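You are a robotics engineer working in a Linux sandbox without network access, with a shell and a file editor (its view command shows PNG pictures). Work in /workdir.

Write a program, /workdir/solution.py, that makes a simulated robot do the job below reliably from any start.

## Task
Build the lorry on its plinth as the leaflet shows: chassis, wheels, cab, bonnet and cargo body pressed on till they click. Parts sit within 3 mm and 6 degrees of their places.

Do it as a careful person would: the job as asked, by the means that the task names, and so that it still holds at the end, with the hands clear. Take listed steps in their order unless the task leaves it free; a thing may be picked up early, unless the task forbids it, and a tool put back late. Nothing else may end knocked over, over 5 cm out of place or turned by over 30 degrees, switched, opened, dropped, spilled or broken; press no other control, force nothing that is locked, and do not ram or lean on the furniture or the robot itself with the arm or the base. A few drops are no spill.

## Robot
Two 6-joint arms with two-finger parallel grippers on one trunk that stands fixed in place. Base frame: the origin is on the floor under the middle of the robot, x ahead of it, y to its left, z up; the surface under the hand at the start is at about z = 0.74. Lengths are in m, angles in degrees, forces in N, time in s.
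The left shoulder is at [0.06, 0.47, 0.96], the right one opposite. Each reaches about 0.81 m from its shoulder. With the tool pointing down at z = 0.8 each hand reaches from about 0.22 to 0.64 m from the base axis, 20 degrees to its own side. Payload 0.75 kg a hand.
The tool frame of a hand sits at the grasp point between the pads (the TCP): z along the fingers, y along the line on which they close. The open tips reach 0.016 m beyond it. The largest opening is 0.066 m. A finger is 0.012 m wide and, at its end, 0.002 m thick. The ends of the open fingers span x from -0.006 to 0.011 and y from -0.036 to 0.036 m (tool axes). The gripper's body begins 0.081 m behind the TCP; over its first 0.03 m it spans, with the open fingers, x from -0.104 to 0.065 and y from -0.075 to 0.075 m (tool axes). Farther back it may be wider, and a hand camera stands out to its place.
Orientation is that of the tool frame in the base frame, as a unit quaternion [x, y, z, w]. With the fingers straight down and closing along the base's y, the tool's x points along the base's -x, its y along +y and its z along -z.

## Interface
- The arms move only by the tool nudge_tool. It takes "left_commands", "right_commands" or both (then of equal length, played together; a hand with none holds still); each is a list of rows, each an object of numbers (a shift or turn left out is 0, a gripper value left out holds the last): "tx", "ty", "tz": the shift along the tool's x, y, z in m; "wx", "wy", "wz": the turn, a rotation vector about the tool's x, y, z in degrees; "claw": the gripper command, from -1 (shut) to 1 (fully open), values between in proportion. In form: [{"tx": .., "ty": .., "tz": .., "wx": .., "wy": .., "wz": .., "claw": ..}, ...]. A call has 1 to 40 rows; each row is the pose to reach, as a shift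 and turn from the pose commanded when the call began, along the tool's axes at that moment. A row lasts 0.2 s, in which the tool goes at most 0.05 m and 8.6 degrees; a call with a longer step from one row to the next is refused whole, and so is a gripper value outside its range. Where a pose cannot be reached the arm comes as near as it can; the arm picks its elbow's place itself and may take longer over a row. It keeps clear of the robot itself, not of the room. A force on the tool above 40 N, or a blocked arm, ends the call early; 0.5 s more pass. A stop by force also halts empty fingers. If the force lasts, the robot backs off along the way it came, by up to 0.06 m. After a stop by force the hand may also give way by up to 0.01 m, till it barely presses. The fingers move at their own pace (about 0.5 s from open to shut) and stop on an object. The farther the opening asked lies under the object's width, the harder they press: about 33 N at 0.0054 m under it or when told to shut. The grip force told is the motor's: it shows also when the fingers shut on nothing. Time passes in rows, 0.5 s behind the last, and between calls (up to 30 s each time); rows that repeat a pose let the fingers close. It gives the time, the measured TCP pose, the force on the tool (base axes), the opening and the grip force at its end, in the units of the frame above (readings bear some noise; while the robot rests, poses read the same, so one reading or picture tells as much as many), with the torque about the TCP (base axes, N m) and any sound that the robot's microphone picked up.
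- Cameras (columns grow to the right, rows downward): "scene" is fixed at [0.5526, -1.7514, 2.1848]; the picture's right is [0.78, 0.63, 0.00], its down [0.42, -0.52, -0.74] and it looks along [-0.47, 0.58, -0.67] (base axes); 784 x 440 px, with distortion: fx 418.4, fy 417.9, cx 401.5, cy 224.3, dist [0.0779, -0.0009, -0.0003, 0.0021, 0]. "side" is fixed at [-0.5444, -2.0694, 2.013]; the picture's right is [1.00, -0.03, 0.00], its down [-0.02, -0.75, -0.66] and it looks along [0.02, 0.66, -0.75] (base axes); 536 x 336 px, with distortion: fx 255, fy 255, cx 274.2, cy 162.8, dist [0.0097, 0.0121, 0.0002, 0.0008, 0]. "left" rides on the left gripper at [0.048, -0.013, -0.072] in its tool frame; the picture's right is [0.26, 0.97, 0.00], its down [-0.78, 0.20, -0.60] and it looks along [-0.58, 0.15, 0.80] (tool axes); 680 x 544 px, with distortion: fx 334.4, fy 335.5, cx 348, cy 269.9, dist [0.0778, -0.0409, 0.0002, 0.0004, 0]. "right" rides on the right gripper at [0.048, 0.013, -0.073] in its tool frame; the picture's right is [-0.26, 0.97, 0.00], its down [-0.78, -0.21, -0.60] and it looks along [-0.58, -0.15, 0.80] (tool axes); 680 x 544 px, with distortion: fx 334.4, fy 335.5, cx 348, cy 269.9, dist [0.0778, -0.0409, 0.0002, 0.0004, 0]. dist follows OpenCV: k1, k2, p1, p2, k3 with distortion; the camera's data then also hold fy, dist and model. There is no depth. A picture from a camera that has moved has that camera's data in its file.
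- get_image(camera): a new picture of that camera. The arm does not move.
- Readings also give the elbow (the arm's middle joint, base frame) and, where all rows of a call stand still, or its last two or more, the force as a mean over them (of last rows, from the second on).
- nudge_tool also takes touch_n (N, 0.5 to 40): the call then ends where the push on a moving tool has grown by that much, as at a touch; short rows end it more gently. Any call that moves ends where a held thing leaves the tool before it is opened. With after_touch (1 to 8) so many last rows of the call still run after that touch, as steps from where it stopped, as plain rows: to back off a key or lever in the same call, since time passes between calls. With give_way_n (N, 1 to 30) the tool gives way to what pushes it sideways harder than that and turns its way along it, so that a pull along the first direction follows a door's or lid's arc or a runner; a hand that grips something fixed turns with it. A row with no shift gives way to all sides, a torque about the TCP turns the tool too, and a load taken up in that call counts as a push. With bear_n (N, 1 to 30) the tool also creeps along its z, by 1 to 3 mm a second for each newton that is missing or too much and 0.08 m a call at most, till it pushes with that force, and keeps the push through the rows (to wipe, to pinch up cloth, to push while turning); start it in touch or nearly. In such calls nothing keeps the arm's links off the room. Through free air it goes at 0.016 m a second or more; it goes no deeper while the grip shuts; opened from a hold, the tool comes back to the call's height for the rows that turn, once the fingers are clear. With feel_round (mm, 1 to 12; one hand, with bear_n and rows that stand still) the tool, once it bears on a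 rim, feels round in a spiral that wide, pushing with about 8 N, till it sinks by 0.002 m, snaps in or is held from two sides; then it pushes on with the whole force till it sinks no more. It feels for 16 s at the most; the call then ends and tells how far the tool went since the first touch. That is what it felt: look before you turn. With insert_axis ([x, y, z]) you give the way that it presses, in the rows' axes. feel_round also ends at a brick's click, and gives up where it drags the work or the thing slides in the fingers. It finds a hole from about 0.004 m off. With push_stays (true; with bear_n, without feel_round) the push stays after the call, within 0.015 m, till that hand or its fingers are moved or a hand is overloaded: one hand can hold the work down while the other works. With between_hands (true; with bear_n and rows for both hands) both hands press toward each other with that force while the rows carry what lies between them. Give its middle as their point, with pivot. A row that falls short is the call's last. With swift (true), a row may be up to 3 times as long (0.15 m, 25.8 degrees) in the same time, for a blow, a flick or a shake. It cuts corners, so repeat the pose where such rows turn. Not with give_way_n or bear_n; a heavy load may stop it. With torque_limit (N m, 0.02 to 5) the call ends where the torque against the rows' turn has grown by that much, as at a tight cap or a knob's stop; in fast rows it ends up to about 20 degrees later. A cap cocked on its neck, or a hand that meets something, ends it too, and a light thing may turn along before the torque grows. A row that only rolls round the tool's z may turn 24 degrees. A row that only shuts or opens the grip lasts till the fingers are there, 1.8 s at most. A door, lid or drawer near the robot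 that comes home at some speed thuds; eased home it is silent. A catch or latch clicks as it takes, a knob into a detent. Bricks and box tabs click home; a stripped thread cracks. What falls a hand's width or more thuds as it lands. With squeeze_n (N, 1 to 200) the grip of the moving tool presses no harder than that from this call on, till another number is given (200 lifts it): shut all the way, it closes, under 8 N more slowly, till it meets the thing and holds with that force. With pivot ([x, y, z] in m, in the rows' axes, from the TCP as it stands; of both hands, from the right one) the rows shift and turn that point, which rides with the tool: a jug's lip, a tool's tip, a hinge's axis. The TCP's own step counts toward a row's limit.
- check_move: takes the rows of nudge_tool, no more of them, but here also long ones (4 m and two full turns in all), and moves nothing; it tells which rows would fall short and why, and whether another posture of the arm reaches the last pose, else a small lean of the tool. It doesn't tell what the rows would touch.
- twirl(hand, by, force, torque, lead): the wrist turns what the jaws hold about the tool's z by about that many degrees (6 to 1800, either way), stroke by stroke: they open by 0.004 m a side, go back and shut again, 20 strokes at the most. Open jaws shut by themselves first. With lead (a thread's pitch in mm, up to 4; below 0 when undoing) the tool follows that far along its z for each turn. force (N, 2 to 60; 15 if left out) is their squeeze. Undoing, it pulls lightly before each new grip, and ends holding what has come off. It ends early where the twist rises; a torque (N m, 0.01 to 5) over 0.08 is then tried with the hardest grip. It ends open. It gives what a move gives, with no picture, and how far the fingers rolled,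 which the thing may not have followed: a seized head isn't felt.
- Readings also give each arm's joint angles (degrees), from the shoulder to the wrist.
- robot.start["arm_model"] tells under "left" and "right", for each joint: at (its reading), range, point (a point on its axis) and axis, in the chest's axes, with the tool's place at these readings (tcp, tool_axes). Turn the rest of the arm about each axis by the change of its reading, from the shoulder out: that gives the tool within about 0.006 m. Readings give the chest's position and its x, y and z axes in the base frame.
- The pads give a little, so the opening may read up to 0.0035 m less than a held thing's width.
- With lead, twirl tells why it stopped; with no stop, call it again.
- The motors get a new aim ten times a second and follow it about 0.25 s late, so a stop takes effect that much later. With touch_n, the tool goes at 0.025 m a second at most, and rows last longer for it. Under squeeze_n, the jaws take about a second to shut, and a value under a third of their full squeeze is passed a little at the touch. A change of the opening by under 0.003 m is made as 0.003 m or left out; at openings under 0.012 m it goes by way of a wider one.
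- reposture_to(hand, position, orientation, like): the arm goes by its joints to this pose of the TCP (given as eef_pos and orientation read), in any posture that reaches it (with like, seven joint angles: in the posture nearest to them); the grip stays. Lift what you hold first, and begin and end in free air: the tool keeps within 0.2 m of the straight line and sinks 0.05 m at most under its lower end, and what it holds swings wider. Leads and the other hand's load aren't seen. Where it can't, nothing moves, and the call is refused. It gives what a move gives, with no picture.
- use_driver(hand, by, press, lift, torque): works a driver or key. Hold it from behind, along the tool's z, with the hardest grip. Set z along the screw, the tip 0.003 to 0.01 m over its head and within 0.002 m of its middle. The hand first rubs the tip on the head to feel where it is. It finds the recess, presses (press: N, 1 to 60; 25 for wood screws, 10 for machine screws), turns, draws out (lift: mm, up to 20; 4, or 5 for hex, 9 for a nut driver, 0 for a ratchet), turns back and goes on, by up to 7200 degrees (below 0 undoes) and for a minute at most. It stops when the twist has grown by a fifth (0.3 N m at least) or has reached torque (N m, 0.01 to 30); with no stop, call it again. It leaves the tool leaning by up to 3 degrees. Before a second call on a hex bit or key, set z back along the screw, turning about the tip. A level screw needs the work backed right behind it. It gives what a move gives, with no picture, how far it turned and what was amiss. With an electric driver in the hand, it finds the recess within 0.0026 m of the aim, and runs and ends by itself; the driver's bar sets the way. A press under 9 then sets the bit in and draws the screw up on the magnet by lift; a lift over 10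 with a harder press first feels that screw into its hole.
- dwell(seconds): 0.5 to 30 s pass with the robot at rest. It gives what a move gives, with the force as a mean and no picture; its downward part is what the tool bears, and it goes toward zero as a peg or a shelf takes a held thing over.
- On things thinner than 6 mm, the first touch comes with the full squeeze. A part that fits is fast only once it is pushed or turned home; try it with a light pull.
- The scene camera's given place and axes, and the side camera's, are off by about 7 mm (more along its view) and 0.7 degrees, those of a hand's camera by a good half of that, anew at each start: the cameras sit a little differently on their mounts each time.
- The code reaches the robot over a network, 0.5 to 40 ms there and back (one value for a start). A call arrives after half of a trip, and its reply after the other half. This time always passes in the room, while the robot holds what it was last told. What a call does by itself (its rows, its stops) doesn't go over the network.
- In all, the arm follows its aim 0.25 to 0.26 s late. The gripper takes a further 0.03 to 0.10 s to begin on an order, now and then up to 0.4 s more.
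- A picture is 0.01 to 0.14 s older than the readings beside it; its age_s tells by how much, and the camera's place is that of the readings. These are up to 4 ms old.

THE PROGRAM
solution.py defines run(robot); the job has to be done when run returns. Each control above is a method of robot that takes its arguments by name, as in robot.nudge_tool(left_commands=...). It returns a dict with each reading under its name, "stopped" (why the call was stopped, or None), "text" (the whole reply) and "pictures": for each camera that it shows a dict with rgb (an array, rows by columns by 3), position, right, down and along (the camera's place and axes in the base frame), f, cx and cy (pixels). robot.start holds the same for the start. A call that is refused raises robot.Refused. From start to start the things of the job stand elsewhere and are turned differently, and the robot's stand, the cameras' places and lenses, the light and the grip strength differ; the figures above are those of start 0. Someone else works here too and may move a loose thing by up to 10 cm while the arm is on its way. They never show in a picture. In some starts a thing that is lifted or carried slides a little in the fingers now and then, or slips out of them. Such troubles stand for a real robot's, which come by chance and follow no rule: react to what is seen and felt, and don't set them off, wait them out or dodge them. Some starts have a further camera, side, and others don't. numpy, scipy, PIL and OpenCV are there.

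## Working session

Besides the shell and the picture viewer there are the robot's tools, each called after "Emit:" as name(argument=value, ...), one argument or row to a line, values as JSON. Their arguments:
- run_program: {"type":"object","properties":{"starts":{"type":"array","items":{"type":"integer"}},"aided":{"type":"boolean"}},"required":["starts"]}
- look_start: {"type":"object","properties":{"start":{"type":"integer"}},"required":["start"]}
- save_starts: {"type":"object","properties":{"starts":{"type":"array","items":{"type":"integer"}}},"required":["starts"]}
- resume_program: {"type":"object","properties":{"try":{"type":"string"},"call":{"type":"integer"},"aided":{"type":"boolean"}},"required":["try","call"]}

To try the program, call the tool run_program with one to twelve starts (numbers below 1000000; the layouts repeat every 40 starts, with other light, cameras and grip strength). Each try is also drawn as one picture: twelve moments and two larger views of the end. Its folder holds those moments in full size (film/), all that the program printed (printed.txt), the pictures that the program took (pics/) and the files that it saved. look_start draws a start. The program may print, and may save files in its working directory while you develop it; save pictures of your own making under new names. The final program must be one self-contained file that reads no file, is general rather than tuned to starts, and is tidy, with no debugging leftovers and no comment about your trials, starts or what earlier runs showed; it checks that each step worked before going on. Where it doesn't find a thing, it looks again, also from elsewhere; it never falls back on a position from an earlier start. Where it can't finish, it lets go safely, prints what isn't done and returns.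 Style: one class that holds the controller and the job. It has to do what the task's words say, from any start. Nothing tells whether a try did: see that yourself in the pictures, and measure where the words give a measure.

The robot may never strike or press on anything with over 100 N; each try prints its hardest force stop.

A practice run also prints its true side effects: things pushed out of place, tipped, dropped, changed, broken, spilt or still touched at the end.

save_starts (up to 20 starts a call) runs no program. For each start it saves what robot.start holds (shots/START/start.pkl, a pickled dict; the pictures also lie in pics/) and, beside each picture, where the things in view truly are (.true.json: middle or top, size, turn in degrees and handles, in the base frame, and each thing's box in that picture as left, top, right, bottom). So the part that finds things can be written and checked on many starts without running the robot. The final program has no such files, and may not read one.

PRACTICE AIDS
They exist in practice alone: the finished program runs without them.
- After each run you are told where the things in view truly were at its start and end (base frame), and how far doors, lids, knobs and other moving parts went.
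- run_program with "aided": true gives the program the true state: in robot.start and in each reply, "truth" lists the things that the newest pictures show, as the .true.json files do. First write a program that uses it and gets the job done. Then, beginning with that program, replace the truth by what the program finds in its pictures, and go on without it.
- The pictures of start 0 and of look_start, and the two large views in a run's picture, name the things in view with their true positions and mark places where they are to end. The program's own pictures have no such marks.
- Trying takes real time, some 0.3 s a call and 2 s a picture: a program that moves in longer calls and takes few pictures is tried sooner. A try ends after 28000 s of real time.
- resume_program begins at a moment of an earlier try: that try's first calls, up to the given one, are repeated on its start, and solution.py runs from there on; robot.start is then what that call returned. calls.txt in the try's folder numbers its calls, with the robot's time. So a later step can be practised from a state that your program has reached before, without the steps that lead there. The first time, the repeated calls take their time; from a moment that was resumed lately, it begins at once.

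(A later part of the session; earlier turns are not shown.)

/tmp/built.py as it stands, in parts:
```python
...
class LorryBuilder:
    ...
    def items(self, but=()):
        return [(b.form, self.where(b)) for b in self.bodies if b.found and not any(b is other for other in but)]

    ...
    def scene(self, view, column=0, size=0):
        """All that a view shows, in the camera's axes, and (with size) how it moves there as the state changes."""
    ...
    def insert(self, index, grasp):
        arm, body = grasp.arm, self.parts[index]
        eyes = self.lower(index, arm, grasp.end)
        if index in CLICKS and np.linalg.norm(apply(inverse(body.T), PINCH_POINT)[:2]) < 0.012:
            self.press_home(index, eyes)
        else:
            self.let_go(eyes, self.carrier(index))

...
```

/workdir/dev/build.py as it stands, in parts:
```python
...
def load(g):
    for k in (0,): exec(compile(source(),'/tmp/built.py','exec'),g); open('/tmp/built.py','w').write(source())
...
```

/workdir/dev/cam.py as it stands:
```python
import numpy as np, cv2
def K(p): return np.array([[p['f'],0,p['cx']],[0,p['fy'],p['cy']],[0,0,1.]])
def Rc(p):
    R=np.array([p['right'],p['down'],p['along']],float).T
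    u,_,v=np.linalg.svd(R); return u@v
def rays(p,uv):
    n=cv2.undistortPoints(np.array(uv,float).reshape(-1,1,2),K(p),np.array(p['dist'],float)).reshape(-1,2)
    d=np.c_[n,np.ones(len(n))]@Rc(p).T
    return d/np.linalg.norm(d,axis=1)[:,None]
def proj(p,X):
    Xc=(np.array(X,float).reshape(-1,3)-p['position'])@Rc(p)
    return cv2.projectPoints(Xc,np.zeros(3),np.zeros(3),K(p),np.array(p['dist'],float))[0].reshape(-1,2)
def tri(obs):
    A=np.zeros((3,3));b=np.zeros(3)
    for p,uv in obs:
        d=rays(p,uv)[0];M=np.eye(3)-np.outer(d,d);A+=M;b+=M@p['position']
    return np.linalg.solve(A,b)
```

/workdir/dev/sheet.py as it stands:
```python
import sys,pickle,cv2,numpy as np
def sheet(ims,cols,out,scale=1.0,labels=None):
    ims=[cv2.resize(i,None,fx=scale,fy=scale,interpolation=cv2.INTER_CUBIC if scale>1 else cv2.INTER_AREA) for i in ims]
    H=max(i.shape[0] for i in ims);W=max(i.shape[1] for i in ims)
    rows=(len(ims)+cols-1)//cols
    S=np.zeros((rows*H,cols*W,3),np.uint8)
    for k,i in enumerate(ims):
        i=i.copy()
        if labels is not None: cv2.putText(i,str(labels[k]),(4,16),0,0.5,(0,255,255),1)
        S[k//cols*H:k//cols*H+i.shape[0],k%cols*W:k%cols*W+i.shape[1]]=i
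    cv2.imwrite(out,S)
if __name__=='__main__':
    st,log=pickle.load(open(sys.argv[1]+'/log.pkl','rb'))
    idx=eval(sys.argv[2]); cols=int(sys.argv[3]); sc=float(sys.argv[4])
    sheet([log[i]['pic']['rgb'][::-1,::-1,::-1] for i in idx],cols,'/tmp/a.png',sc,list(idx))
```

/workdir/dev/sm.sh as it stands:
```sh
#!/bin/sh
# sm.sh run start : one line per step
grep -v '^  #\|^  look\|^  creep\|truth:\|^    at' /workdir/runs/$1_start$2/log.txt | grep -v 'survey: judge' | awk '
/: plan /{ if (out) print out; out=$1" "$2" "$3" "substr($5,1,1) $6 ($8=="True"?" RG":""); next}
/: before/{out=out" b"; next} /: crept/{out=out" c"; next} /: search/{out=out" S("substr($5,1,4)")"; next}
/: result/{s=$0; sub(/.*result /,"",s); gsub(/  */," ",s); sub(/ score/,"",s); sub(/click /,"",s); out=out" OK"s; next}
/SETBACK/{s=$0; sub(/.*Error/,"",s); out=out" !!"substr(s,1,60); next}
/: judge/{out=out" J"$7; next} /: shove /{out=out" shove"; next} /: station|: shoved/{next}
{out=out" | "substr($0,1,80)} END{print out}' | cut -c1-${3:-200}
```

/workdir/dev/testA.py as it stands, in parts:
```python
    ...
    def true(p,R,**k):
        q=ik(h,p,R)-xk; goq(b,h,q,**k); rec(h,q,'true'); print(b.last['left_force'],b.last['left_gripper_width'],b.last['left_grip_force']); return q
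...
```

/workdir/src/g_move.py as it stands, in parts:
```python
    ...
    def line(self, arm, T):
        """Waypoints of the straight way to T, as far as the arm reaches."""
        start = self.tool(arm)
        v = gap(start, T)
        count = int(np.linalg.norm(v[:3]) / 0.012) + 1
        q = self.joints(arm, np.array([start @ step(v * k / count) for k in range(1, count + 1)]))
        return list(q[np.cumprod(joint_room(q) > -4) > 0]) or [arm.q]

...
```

View /tmp/ov.png

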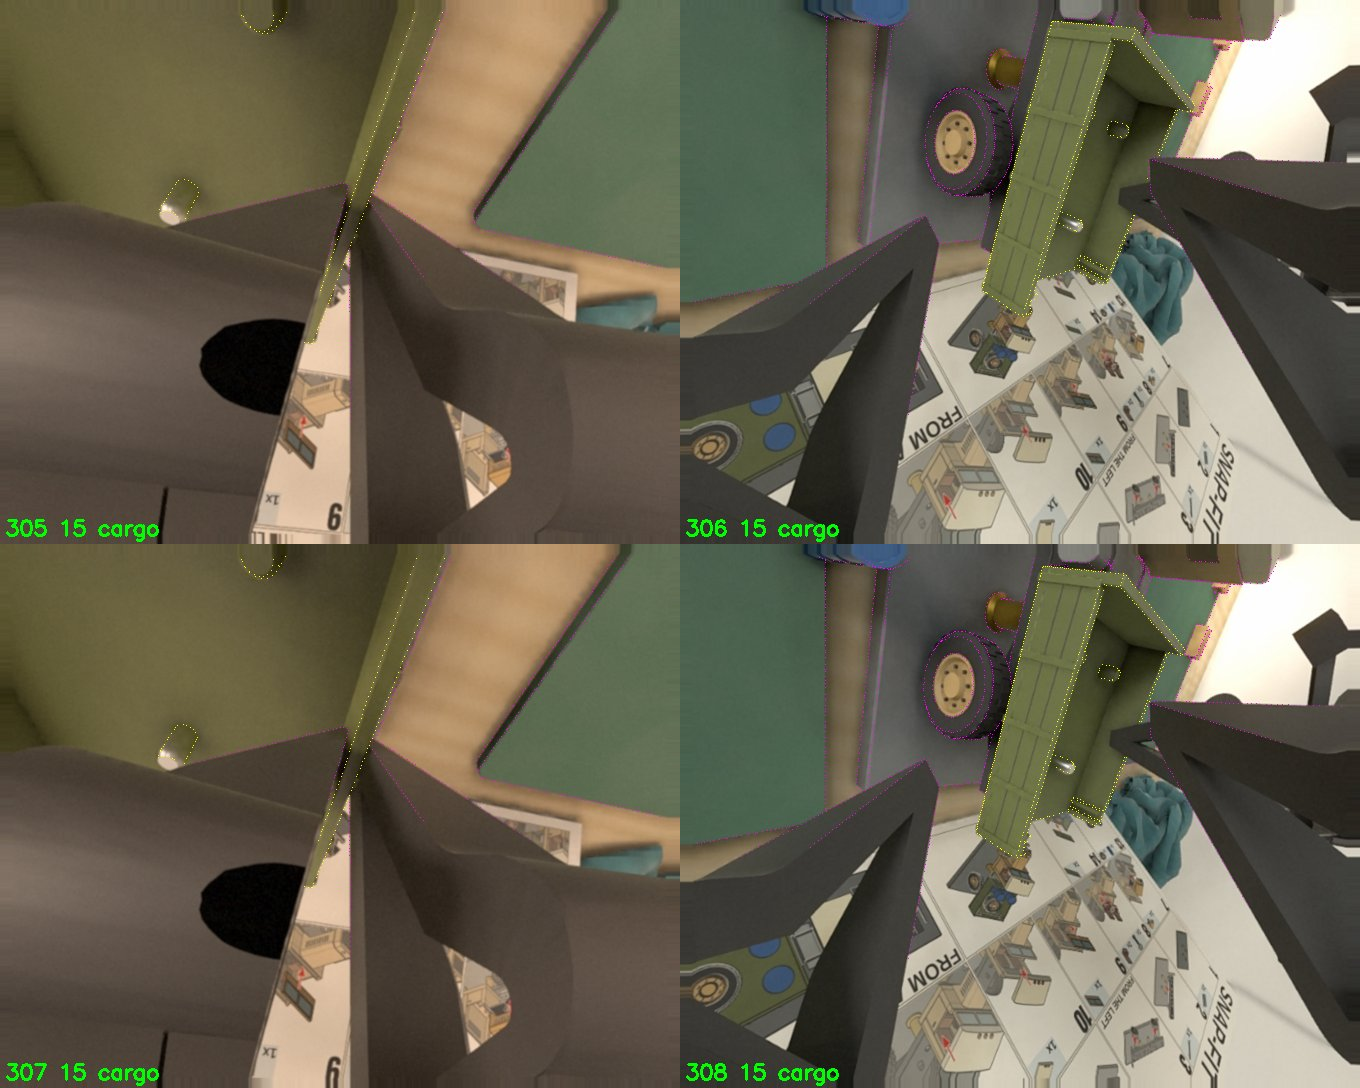

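```bash
cd /workdir; python3 - <<'E'
import json,glob
seen=set()
for s in range(40):
    for f in glob.glob(f'shots/{s}/pics/*scene.true.json'):
        d=json.load(open(f))
        L=d if isinstance(d,list) else next(v for v in d.values() if isinstance(v,list))
        if s==0: print(type(d), d.keys() if isinstance(d,dict) else ''); print([x['name'] for x in L]); print([x for x in L if 'bed' in x['name'] or 'carg' in x['name']])
        for x in L:
            if ('bed' in x['name'] or 'carg' in x['name']) and x.get('tilt'): print(s,x)
E
cat dev/up.py | head -30; ls runs/006_start3/pics | wc -l; cat runs/006_start3/printed.txt | head -40
```

```text
<class 'dict'> dict_keys(['time_s', 'things'])
['slate plinth', 'lorry engine', 'lorry radiator', 'lorry seat', 'lorry seat', 'steering column', 'lorry windscreen', 'cab roof', 'lorry fuel tank', 'oil drum', 'oil drum', 'tailgate', 'lorry chassis', 'lorry cab', 'lorry bonnet', 'cargo body']
[{'name': 'cargo body', 'centre': [0.397, -0.078, 0.772], 'size': [0.1, 0.12, 0.048], 'yaw': -85.0, 'tilt': 0, 'foot_top_z': [0.748, 0.796], 'box': [583, 231, 618, 258]}]
import sys,pickle; sys.path.insert(0,'/workdir/dev')
from cam import *
from sheet import sheet
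def upright(p,c=(348,235),W=380,H=380,z=1.0,gamma=0.7):
    r=rays(p,[c])[0]; u=proj(p,[p['position']+r*0.15,p['position']+r*0.15+[0,0,0.002]]); d=u[1]-u[0]
    a=np.degrees(np.arctan2(d[0],-d[1]))
    M=cv2.getRotationMatrix2D(c,a,z); M[:,2]+=np.array([W*z/2,H*z/2])-c
    im=cv2.warpAffine(p['rgb'],M,(int(W*z),int(H*z)),flags=cv2.INTER_CUBIC)
    return ((im/255.)**gamma*255).astype('u1')[...,::-1]
if __name__=='__main__':
    st,log=pickle.load(open(sys.argv[1]+'/log.pkl','rb'))
    idx=eval(sys.argv[2]); cols=int(sys.argv[3]); z=float(sys.argv[4]); W=int(sys.argv[5])
    sheet([upright(log[i]['pic'],z=z,W=W,H=W) for i in idx],cols,sys.argv[6] if len(sys.argv)>6 else '/tmp/a.png',1,list(idx))
44
left 0.1 0.74 0.15 0.15 0 [25. 51. 32. -7. 85. -4.]
left 0.26 0.74 0.15 0.5 0 [ 37.  45.  56. -57.  60. -25.]
left 0.42 0.74 0.17 0.15 0 [26. 42. 58. 48. 46. 16.]
left 0.58 0.74 0.2 0.15 0 [33. 41. 61. 56. 35. 19.]
left 0.58 0.46 0.17 0.15 0 [35. 48. 58. 38. 39. 20.]
left 0.42 0.46 0.15 0.3 0 [ 49.  64.  38. -68.  78. -22.]
left 0.26 0.46 0.135 0.15 0 [ 41.  64.  31. -47.  85. -14.]
left 0.1 0.46 0.135 0.15 0 [ 36.  50.  58. -49.  72.  -7.]
left 0.1 0.17 0.17 0.3 -0.6 [ 36.  47.  65. -38.  75. -26.]
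left 0.26 0.17 0.17 0.3 -0.6 [ 43.  56.  50. -43.  83. -30.]
left 0.42 0.17 0.17 0.6 -0.6 [ 46.  56.  51. -46.  72. -33.]
left 0.58 0.17 0.2 0.15 -0.3 [37. 49. 60. 32. 50. 27.]
right 0.9 0.74 0.17 0.15 0 [26. 41. 56. 34. 52. 20.]
right 0.74 0.74 0.17 0.15 0 [31. 44. 56. 50. 37. 23.]
right 0.74 0.46 0.15 0.5 0 [ 50.  64.  37. -68.  71. -22.]
right 0.9 0.46 0.15 0.3 0 [ 36.  53.  42. -10.  73.   1.]
right 0.9 0.17 0.17 0.6 -0.6 [ 44.  52.  58. -44.  71. -30.]
right 0.74 0.17 0.2 0.15 -0.3 [36. 46. 64. 29. 51. 27.]
right [ 10. -10. 105.   0.  85.  10.] [-0.8  0.9  0.   1.1  0.  -0.7]
left [24.7 50.7 31.5 -7.3 84.6 -4.2] [ 0.1  0.7 -0.7 -0.1  0.7 -0.1]
left [ 37.5  45.2  55.8 -56.5  60.4 -25.4] [-0.1  3.  -1.1  0.4  0.8 -0.3]
left [26.  42.1 58.1 48.2 45.6 16. ] [ 0.2  2.7 -0.8 -0.8  0.4  0. ]
left [32.8 41.  60.9 56.1 35.2 19.5] [-0.2  2.9 -1.  -1.2  0.8  0.6]
left [35.1 48.2 57.8 38.3 39.3 19.8] [-0.3  0.3  0.  -0.3  0.2  0.1]
left [ 48.8  64.2  38.1 -68.1  77.9 -21.7] [-0.2  0.9 -1.3  0.4  0.6 -1. ]
left [ 41.5  63.5  31.2 -47.   84.9 -13.6] [ 0.2  1.6 -0.8 -0.3  0.5 -0.7]
left [ 36.2  49.8  58.1 -49.3  72.2  -7.1] [ 0.2  2.7 -0.7  0.   0.5 -0.3]
left [ 35.7  47.2  65.3 -38.2  75.5 -25.5] [ 0.2  2.4 -0.4 -0.1 -0.1  0. ]
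left [ 42.8  56.1  50.5 -43.4  82.8 -29.6] [-0.1  0.4 -0.4  0.2  0.2 -0.3]
left [ 46.1  56.   51.5 -45.5  72.1 -33.2] [-0.1  0.9 -1.2 -0.1  0.8 -0.3]
left [37.4 48.5 60.2 32.2 49.9 27.2] [ 0.1  2.7 -0.5 -0.7  0.4 -0.1]
left [40.8 33.5 67.9 28.  54.5 35.5] [-0.2  2.8 -0.9 -0.5  0.1 -0.2]
left [ 10. -10. 105.   0.  85.  10.] [ 0.4  1.4 -0.6  0.1  0.   0.5]
right [25.9 40.6 56.3 33.7 52.  19.9] [-0.3 -0.4  0.5  0.9  0.4 -0.6]
right [30.6 44.4 56.1 50.4 37.5 22.7] [-0.4 -0.5  0.4  1.   0.4 -0.8]
right [ 50.1  64.5  37.4 -67.7  71.4 -22.2] [-0.2 -0.5 -0.2  1.5 -0.1 -0.5]
right [ 35.7  52.9  41.9 -10.3  72.6   1.3] [ 0.1  2.6 -1.5  0.8  0.6 -0.8]
right [ 44.4  52.3  57.9 -43.9  71.3 -30.4] [-0.2  1.9 -0.5  1.  -0.1 -0.1]
right [36.5 45.9 64.  28.5 50.8 27.4] [ 0.   2.1 -0.7  0.4  0.9 -0.5]
right [39.9 31.1 70.8 24.7 56.4 35.4] [-0.6  1.5  0.   1.  -0.  -0.9]
```

```bash
cd /workdir; ls runs/006_start3/pics/*.png | tail -9; python3 - <<'E'
import cv2,numpy as np
f='runs/006_start3/pics/'
ims=[cv2.imread(f+n) for n in ('042_right.png','025_left.png','027_left.png','022_left.png')]
cv2.imwrite('/tmp/a.png',np.vstack([np.hstack(ims[:2]),np.hstack(ims[2:])]))
E
```

```text
runs/006_start3/pics/025_left.png
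runs/006_start3/pics/027_left.png
runs/006_start3/pics/030_left.png
runs/006_start3/pics/035_right.png
runs/006_start3/pics/037_right.png
runs/006_start3/pics/040_right.png
runs/006_start3/pics/042_right.png
runs/006_start3/pics/045_right.png
runs/006_start3/pics/047_right.png
```

View /tmp/a.png

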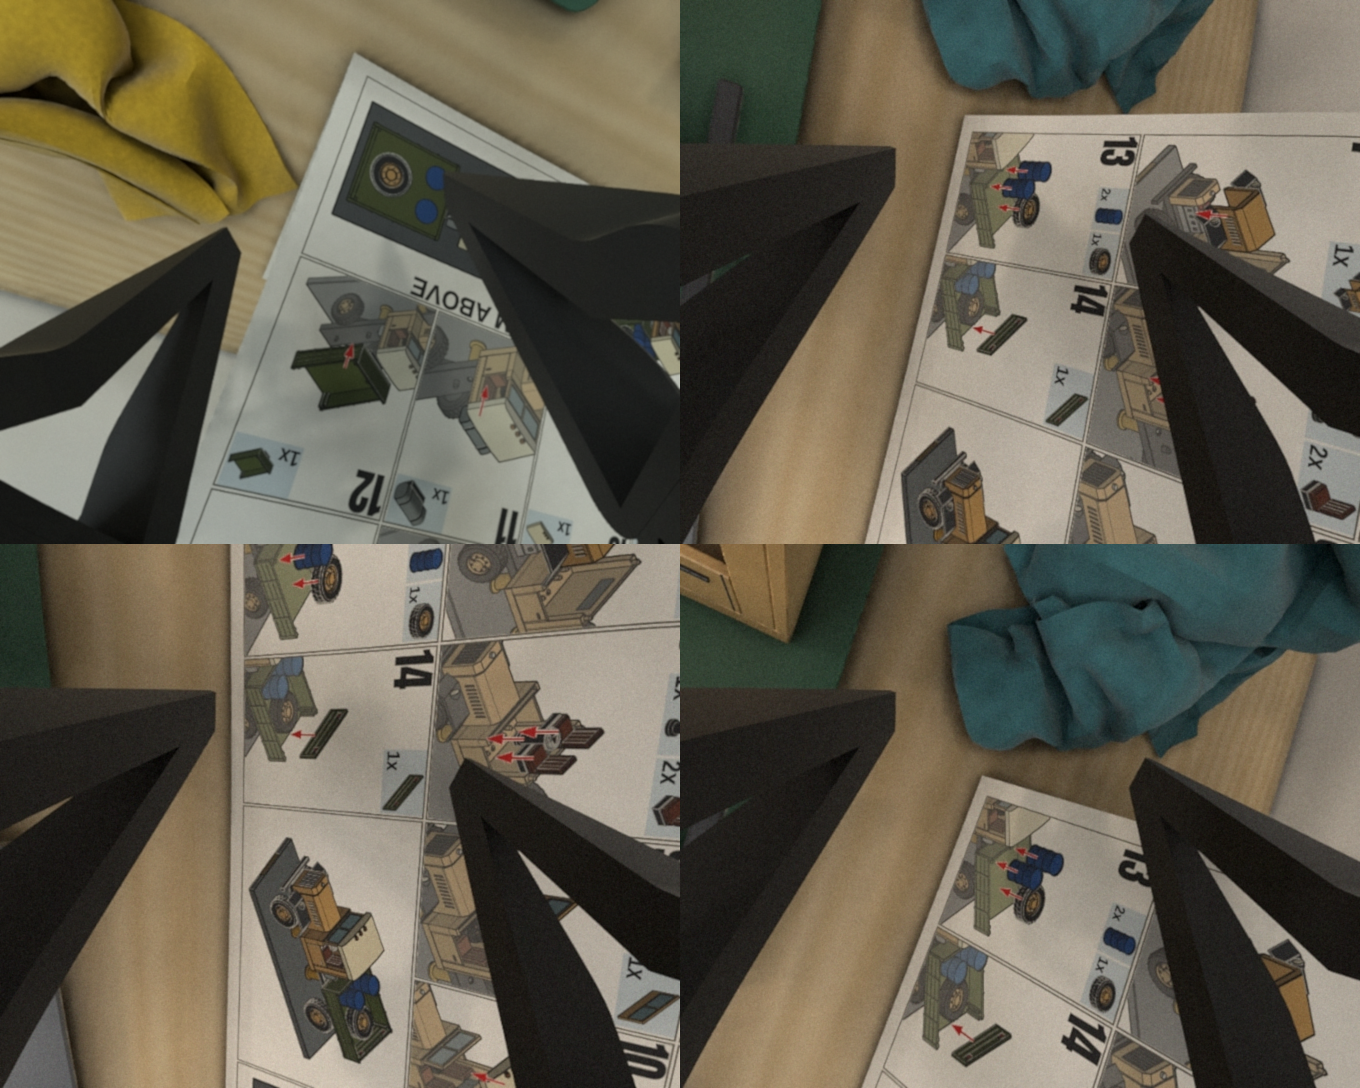

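```bash
cd /workdir; python3 - <<'E'
import cv2,numpy as np
f='runs/006_start3/pics/'
ims=[cv2.imread(f+n) for n in ('045_right.png','047_right.png','030_left.png','040_right.png')]
cv2.imwrite('/tmp/a.png',np.vstack([np.hstack(ims[:2]),np.hstack(ims[2:])]))
E
cat dev/cam.py | head -40
```

```text
import numpy as np, cv2
def K(p): return np.array([[p['f'],0,p['cx']],[0,p['fy'],p['cy']],[0,0,1.]])
def Rc(p):
    R=np.array([p['right'],p['down'],p['along']],float).T
    u,_,v=np.linalg.svd(R); return u@v
def rays(p,uv):
    n=cv2.undistortPoints(np.array(uv,float).reshape(-1,1,2),K(p),np.array(p['dist'],float)).reshape(-1,2)
    d=np.c_[n,np.ones(len(n))]@Rc(p).T
    return d/np.linalg.norm(d,axis=1)[:,None]
def proj(p,X):
    Xc=(np.array(X,float).reshape(-1,3)-p['position'])@Rc(p)
    return cv2.projectPoints(Xc,np.zeros(3),np.zeros(3),K(p),np.array(p['dist'],float))[0].reshape(-1,2)
def tri(obs):
    A=np.zeros((3,3));b=np.zeros(3)
    for p,uv in obs:
        d=rays(p,uv)[0];M=np.eye(3)-np.outer(d,d);A+=M;b+=M@p['position']
    return np.linalg.solve(A,b)
```

View /tmp/a.png

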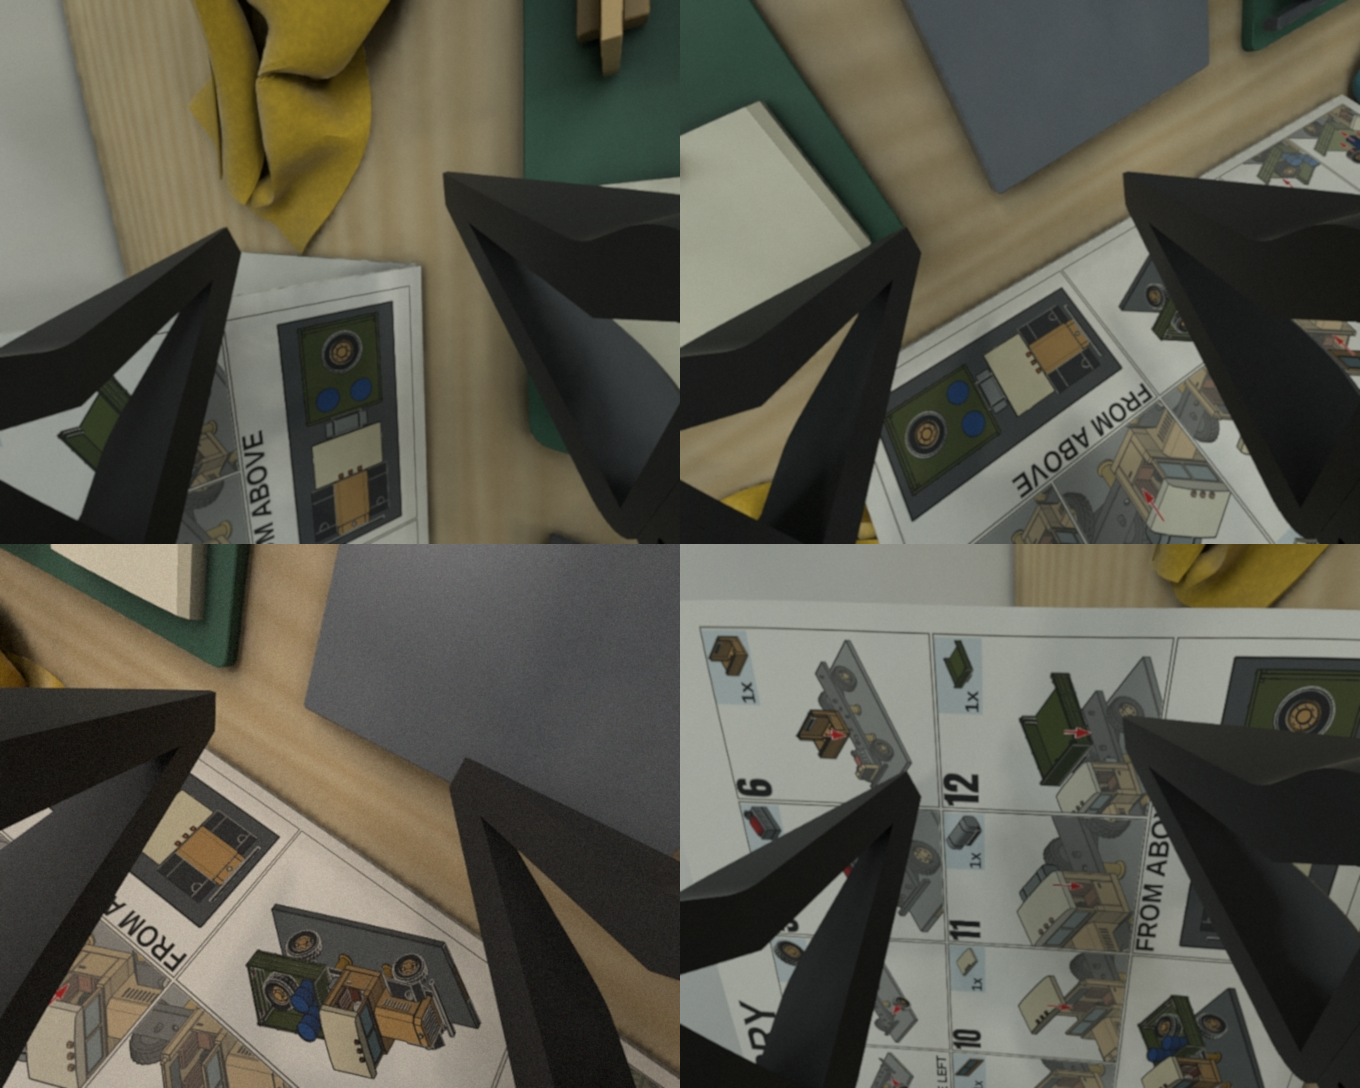

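```bash
cd /workdir; python3 - <<'E'
import cv2,numpy as np,json
from scipy.optimize import least_squares
import sys; sys.path.insert(0,'dev')
from cam import *
from scipy.spatial.transform import Rotation as Ro
f='runs/006_start3/pics/'
out=[]
for n,pts in (('045_right',{(155,72):(277,325),(155,-72):(391,301),(-155,-72):(398,527.5)}),('047_right',{(-155,-72):(383,287),(-155,72):(442,369),(155,72):(232,520)})):
    p=json.load(open(f+n+'.json')); im=cv2.imread(f+n+'.png')
    p={k:(np.array(v) if isinstance(v,list) else v) for k,v in p.items()}
    if 'f' not in p: print(p)
    P=np.array(list(pts.keys()),float); U=np.array(list(pts.values()),float)
    r=rays(p,U)
    def res(t):
        X=r*np.array([0.17,t[0],t[1]])[:,None]
        a=X[0]-X[1]; b=X[2]-X[1]
        return [a@b/np.linalg.norm(a)/np.linalg.norm(b), np.linalg.norm(a)/np.linalg.norm(b)-144/310]
    sols=[least_squares(res,[a,b]).x for a in (.14,.17,.2) for b in (.14,.17,.2)]
    def nrm(t):
        X=r*np.array([0.17,t[0],t[1]])[:,None]; n=np.cross(X[0]-X[1],X[2]-X[1]); n/=np.linalg.norm(n); return n*np.sign(n[2])
    t=min(sols,key=lambda t:abs(nrm(t)[1])+100*np.abs(res(t)).sum()); print(t,nrm(t))
    X=r*np.array([0.17,t[0],t[1]])[:,None]+p['position']
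    A=np.linalg.solve(np.c_[P,np.ones(3)],X)
    s=4
    gx,gy=np.meshgrid(np.arange(-170,170,1/s),np.arange(80,-80,-1/s))
    uv=proj(p,np.c_[gx.ravel(),gy.ravel(),np.ones(gx.size)]@A).reshape(gx.shape+(2,)).astype('f4')
    o=cv2.remap(im,uv[...,0],uv[...,1],cv2.INTER_CUBIC); o=((o/255.)**0.6*255).astype('u1')
    for x in range(-160,170,10): cv2.line(o,(int((x+170)*s),0),(int((x+170)*s),12),(0,0,255),1); cv2.putText(o,str(x),(int((x+170)*s)-10,24),0,0.35,(0,0,255))
    for x in (-59.2,-1.2,1.4,21.4,30.4,150.4): cv2.line(o,(int((x+170)*s),100),(int((x+170)*s),300),(0,255,255),1)
    for x,y,rr in ((55.4,22,14),(110.4,0,26)): cv2.circle(o,(int((x+170)*s),int((80-y)*s)),rr*s,(0,255,255),1)
    out.append(o)
cv2.imwrite('/tmp/a.png',np.vstack(out))
E
```

```text
[0.20072481 0.27987681] [-0.909908    0.01275542  0.41461395]
[0.16464611 0.16108928] [-0.83700991  0.07712344  0.54172537]
```

View /tmp/a.png

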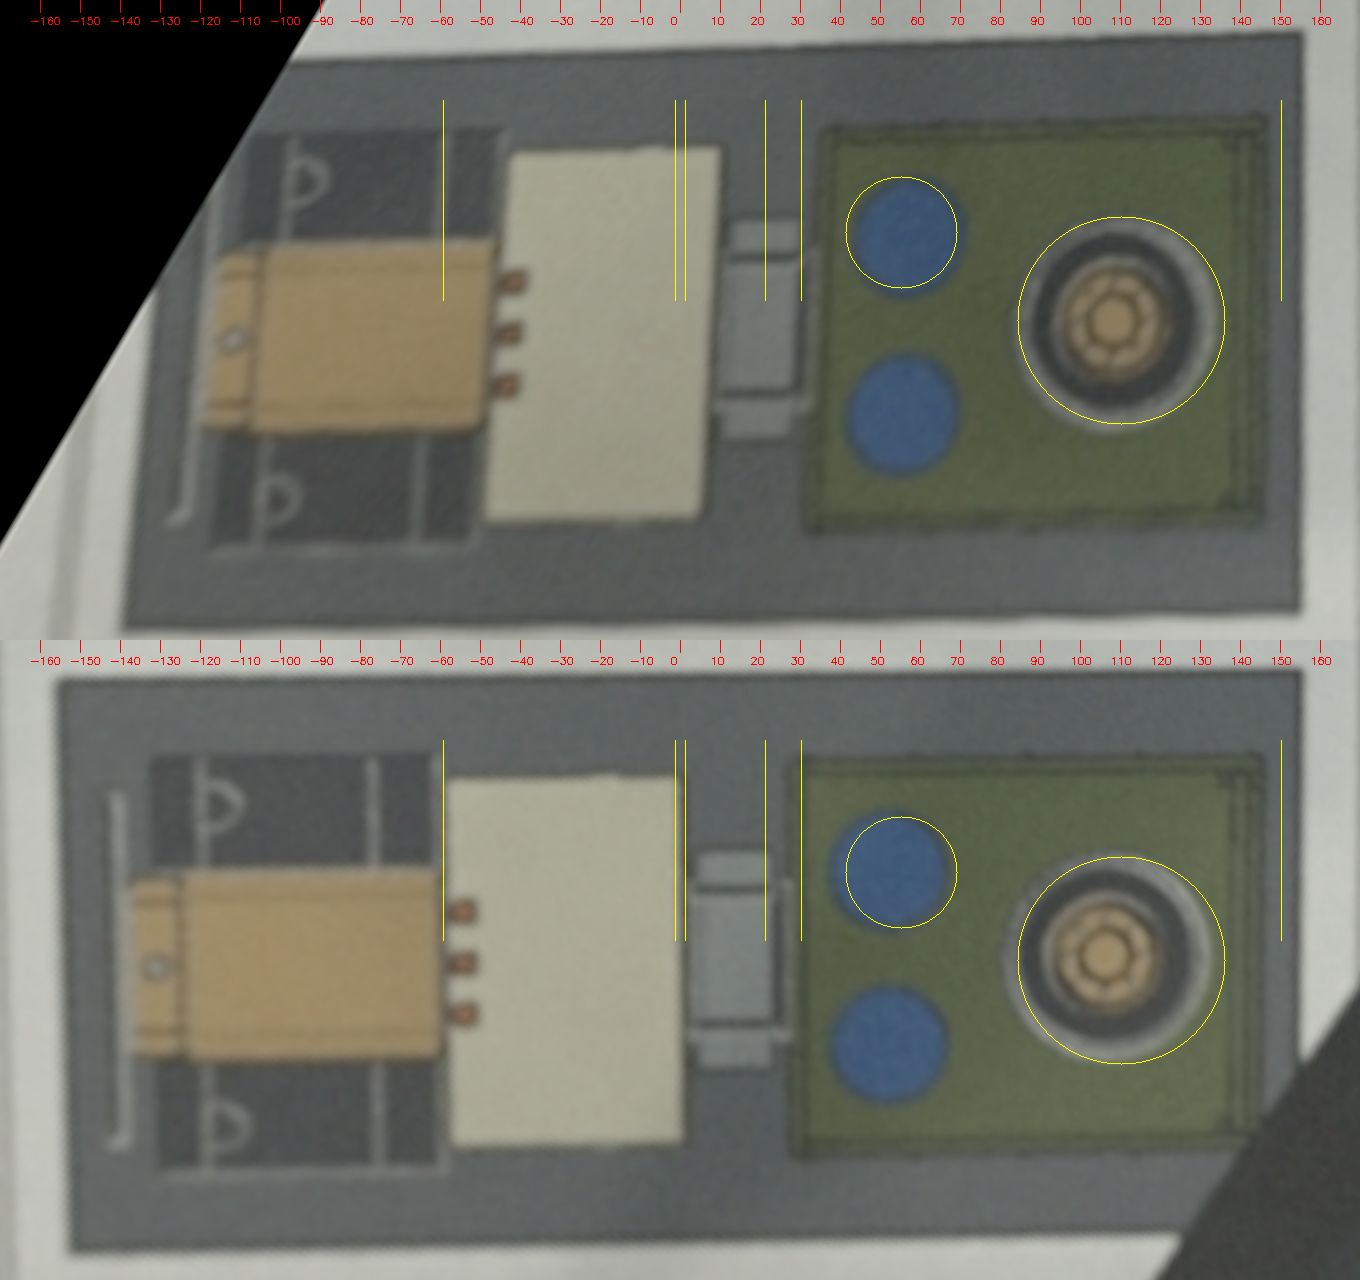

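```bash
cd /workdir; for s in 1 2 3 5 13 20 24; do echo "== $s"; sh dev/sm.sh 017 $s 170 | grep -v Traceback; done
```

```text
== 1
99 0 chassis: l0.6 b c OK[0.5 0.3 0.6] 0.64 True 
190 1 wheel: l0.8 b c c OK[0.3 1.3 0.3] 0.60 True 
339 2 wheel: l0.7 b c c OK[0.3 1.2 0.8] 0.56 True 
517 3 wheel: r1.2 b c c b c OK[0.2 1.3 0.1] 0.59 True 
744 4 wheel: r1.7 b c c b c c b c c !!('the wheel does not go down')  S(whee) S(whee)
1068 4 wheel: r1.6 b c S(whee) OK[0.5 4.6 4.8] 0.67 False  !!('the wheel is not seated') 
1241 4 wheel: r2.6 b c c b c c OK[0.9 2.8 0.7] 0.49 True 
1561 5 radiator: l0.4 b c OK[0.4 0.2 0.8] 0.62 False 
1629 6 engine: l0.6 S(engi) b S(engi) c OK[0.6 0.7 0.6] 0.58 False 
1702 7 cab: l0.5 b c OK[0.4 0.3 0.5] 0.64 True 
1788 8 bonnet: l0.4 b c c OK[ 0.4 -0.1 0.6] 0.63 True 
2012 9 steering: l1.5 S(stee) S(stee) b S(stee) c S(stee) c S(stee) OK[ 0.5 -0.1 0.4] 0.33 False 
2141 10 seat: l4.7 !!('stopped in row 8 (left hand): the arm was blocked; the com !!('stopped in row 9 (left hand): the arm was blocked; the com
2171 10 seat: l5.4 !!('stopped in row 16 (left hand): the arm was blocked; the co !!('stopped in row 9 (left hand): the arm was blocked (forearm
== 2
98 0 chassis: l0.4 b c OK[0.4 0.3 0.5] 0.66 True 
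187 1 wheel: l1.0 b c c OK[0.5 1.5 0.7] 0.59 True 
338 2 wheel: l0.6 b c c b c c OK[0.3 1.3 0.6] 0.55 True 
575 3 wheel: r1.2 S(whee) S(whee) b S(whee) c S(whee) c S(whee) b S(whee) c S(whee) c S(whee) b S(whee) c S(whee) c S(whee) !!('the wheel does not go down')  S(whee) S(wh
933 3 wheel: r0.5 b c c S(whee) b c c S(whee) b c c OK[0. 1.4 0.9] 0.61 True 
1226 4 wheel: r1.1 !!('the wheel is not where it was')  JTrue JTrue
1305 4 wheel: r1.1 b c c b c c b c c !!('the wheel does not go down')  S(whee)
1634 4 wheel: r1.1 S(whee) b S(whee) c S(whee) c S(whee) b S(whee) c S(whee) c S(whee) b S(whee) c S(whee) c S(whee) !!('the wheel does not go down')  S(whee) S(whee)
1970 4 wheel: r1.0 S(whee) b S(whee) c S(whee) c S(whee) b S(whee) c c b S(whee) c c S(whee) !!('the wheel does not go down')  S(whee) S(whee)
2348 4 wheel: r1.5 b c c OK[1.3 1.9 0.4] 0.52 True 
== 3
100 0 chassis: l0.3 b c OK[0.5 0.4 0.2] 0.64 True 
204 1 wheel: l1.6 b c c b c c b c c S(plin) S(plin) OK[1. 3.5 3.5] 0.00 False  !!('the wheel is not seated')  JFalse JTrue JTrue
707 1 wheel: linf !!('no way to grasp the wheel')  JTrue
742 1 wheel: linf !!('no way to grasp the wheel')  JTrue
777 1 wheel: linf !!('no way to grasp the wheel')  JTrue
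810 1 wheel: linf !!('no way to grasp the wheel')  JTrue
844 1 wheel: linf !!('no way to grasp the wheel') 
== 5
100 0 chassis: l0.3 b c OK[0.6 0.1 0.7] 0.67 True 
190 1 wheel: l1.0 b c OK[0.1 1.4 0.4] 0.63 True 
311 2 wheel: l0.4 !!('stopped in row 17 (left hand): the held thing left the too JTrue JTrue
413 2 wheel: l8.0 RG S(whee) S(plin) S(whee) JTrue
490 2 wheel: l0.4 b c c b c c OK[0.4 1.3 0.4] 0.59 True 
727 3 wheel: r1.2 b c c b c c OK[0.6 1.4 0.2] 0.64 True 
981 4 wheel: r1.6 b S(whee) c S(whee) c !!('no clear way')  S(whee)
1252 4 wheel: r1.4 b S(whee) c S(whee) c !!('no clear way')  S(whee) S(whee) JTrue
1434 4 wheel: r1.4 !!('the wheel is not where it was')  JTrue JTrue
1520 4 wheel: r1.3 !!('stopped in row 5 (right hand): the held thing left the too JTrue JTrue
1612 4 wheel: r2.0 b c c S(whee) b S(whee) c c b S(whee) c c !!('the wheel does not go down')  S(whee) S(whee) JTrue
== 13
96 0 chassis: l0.7 !!('stopped in row 5 (left hand): the held thing left the tool JTrue JTrue
220 0 chassis: l0.7 b c OK[0.4 0.5 0.3] 0.67 True 
289 1 wheel: l0.7 b c c OK[0.6 1.4 0.6] 0.63 True 
462 2 wheel: l0.8 b c c b c c OK[0.5 1.5 1. ] 0.60 True 
714 3 wheel: r1.2 b c c b c c b c c OK[0.6 1.4 0.5] 0.54 True 
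1027 4 wheel: r1.5 S(whee) S(whee) b S(whee) c S(whee) c S(whee) b S(whee) c S(whee) c S(whee) b S(whee) c S(whee) c S(whee) !!('the wheel does not go down')  S(whee)
1428 4 wheel: r1.5 S(whee) S(whee) b S(whee) c S(whee) c S(whee) b S(whee) c S(whee) c S(whee) b S(whee) c S(whee) c S(whee) !!('the wheel does not go down')  S(whee) S(w
1751 4 wheel: r1.5 S(whee) S(whee) b !!('the wheel has slipped out')  JTrue JTrue
1887 4 wheel: linf !!('no way to grasp the wheel')  JFalse JFalse JTrue JTrue
2023 4 wheel: r4.8 b c c b c c b c c OK[1.4 2.3 0.6] 0.53 True 
2422 5 radiator: l0.4 b c OK[0.5 0.6 0.6] 0.64 False 
2482 6 engine: l0.6 S(engi) S(engi) b S(engi) c OK[0.9 0.9 1.5] 0.53 False 
2552 7 cab: linf !!('no way to grasp the cab')  JTrue
== 20
99 0 chassis: l1.8 b c OK[0.7 0.1 0.5] 0.66 True 
195 1 wheel: l0.8 b c c S(plin) OK[0.4 1.7 1.3] 0.00 False  !!('the wheel is not seated')  JTrue JFalse JTrue JTrue
566 1 wheel: l1.0 S(plin) b c c OK[0.2 1.6 0.7] 0.56 True 
736 2 wheel: l1.7 b c c b c c b c c !!('the wheel does not go down') 
1155 2 wheel: l1.5 b c c b c c S(whee) b S(whee) S(plin) c S(whee) c !!('the wheel does not go down')  S(whee)
1476 2 wheel: l2.8 S(whee) b c S(whee) c b S(whee) c S(whee) c S(whee) !!('the wheel sits badly in the fingers')  S(whee)
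1738 2 wheel: l3.0 !!('the wheel is not where it was')  JTrue JTrue
1809 2 wheel: l3.1 S(plin) b c c b S(plin) c c !!('the wheel sits badly in the fingers')  S(whee)
== 24
 shove
197 0 chassis: l0.7 b c OK[0.5 0.9 0.4] 0.65 True 
276 1 wheel: l0.7 b c c b c c OK[0.5 1.4 0.9] 0.64 True 
559 2 wheel: l0.8 b c c OK[0.3 1.5 0.5] 0.62 True 
733 3 wheel: r1.1 b c c OK[0.2 1.4 0.8] 0.58 True 
981 4 wheel: r1.6 S(whee) b c S(whee) c S(whee) b c OK[0.3 1.6 1.2] 0.61 True 
1198 5 radiator: l0.2 b c OK[0.8 0.3 1.2] 0.58 False 
1273 6 engine: l0.6 S(engi) S(engi) b c OK[0.3 0.6 0.2] 0.54 False 
1341 7 cab: l0.6 b c OK[0.5 0.5 0.6] 0.63 True 
1418 8 bonnet: l0.5 b c c OK[0.3 0.3 0.7] 0.67 True 
1599 9 steering: l1.9 S(stee) S(stee) b S(stee) c S(stee) OK[0.4 0.1 0.4] 0.36 False  JTrue
1760 10 seat: l10.5 RG !!('stopped in row 29 (left hand): the arm was blocked (hand o
1779 10 seat: l10.5 RG !!('stopped in row 15 (left hand): the arm was blocked; the co !!('stopped in row 3 (left hand): the arm was blocked; the com !!('stopped in row 9 
```

```bash
cd /workdir; awk '/ 4 wheel: plan/{n++} n==1' runs/017_start7/log.txt | grep -v '^  #\|^  look' | cut -c1-260 | head -40
```

```text
  726 4 wheel: plan right 1.5 regrasp False [12.5  0.  -0.4] [  -0. -105.   -0.]
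  764 4 wheel: search wheel from 0.45 [0. 0. 0.] [0. 0. 0.]
  773 4 wheel: before [-0.4  0.2 17.9] [-0.1 -0.  -0.2]
  creep r0 n19 (left/aside/load) 14.9/0.4/0 14.6/0.4/2 14.7/0.9/-1 14.8/0.7/0 14.8/0.5/-0 14.3/0.2/2 14.3/0.2/4 14.2/0.2/1 14.2/0.4/3 14.1/0.3/5 13.9/0.8/-1 14.0/1.0/-0 14.5/1.5/4 14.9/2.0/4 14.9/1.9/-0 15.8/2.5/3 15.9/2.4/-1 17.1/2.1/2 17.6/2.5/-2
  789 4 wheel: crept [-2.   1.8 20.7] [ 0.1  0.7 -0.6]
  creep r2 n71 (left/aside/load) 17.7/2.6/-0 18.4/2.7/1 18.8/2.7/-1 20.9/2.7/-0 21.7/2.7/-3 23.0/3.0/0 23.4/2.7/3 25.1/2.4/1 25.4/2.8/2 26.5/3.1/-0 26.0/2.7/-1 27.1/2.8/1 27.2/3.0/1 27.5/3.3/0 28.4/3.2/-0
  844 4 wheel: crept [-1.5  2.6 31.6] [ 0.7  0.7 -0.9]
  848 4 wheel: search wheel from 0.45 [0. 0. 0.] [0. 0. 0.]
  857 4 wheel: before [-1.4  1.7 18.7] [ 0.2 -0.  -0.2]
  creep r0 n14 (left/aside/load) 15.1/1.2/-1 15.4/1.4/1 15.5/1.4/0 16.0/2.7/-1 16.0/2.7/-1 16.1/2.7/-1 16.4/2.7/-1 16.5/2.7/-2 16.5/2.8/2 16.5/2.7/-0 16.6/2.7/1 16.6/2.8/-1 16.5/2.7/-1 17.4/2.6/2
  874 4 wheel: crept [-1.9  1.4 20.6] [0.3 0.3 0. ]
  creep r2 n108 (left/aside/load) 18.0/2.2/0 18.4/2.4/-0 18.6/1.7/2 16.5/2.8/4 15.2/2.3/0 12.0/2.4/-1 12.2/3.4/0 12.7/2.1/2 12.2/2.9/2 12.1/4.5/-1 11.9/3.0/4 12.3/2.3/4 12.6/3.3/-4 13.7/3.4/-3 14.5/4.0/-5 17.5/3.5/-1
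  956 4 wheel: crept [-1.   3.1 20.6] [ 0.2  1.2 -1.4]
  967 4 wheel: before [-0.6  0.8 18.5] [-0.3  0.2 -0.1]
  creep r0 n83 (left/aside/load) 15.7/0.7/2 14.6/1.1/-3 12.8/1.1/2 11.9/1.7/-1 11.0/0.5/0 9.9/0.1/4 9.4/0.3/3 7.7/0.3/1 7.4/0.1/3 6.7/0.3/1 5.8/0.1/3 5.3/0.0/1 3.3/0.3/1 2.9/0.1/3 2.1/0.2/0 1.7/0.2/3 0.9/0.1/3
 1030 4 wheel: search wheel from 0.44 [0. 0. 0.] [0. 0. 0.]
 1030 4 wheel: crept [ 0.1 -0.1  3.9] [-0.1  1.5 -0.5]
 1030 4 wheel: SETBACK RuntimeError('no way to press') 
    at persist><lambda>>fit>insert>press_home>brace>poke
 1056 4 wheel: search plinth from 0.44 [-2.5 -1.4  0. ] [ 0.  -0.  -2.4]
  creep r0 n30 (left/aside/load) 4.1/0.9/1 4.0/0.7/0 3.9/0.6/-0 3.7/0.7/0 3.1/0.5/0 2.8/1.3/0 2.5/0.8/0 1.8/0.4/0 1.7/0.6/-0 1.2/0.4/-1 0.8/0.4/1 0.6/1.0/2 0.5/1.0/2 0.6/0.5/2 0.6/0.6/2
```

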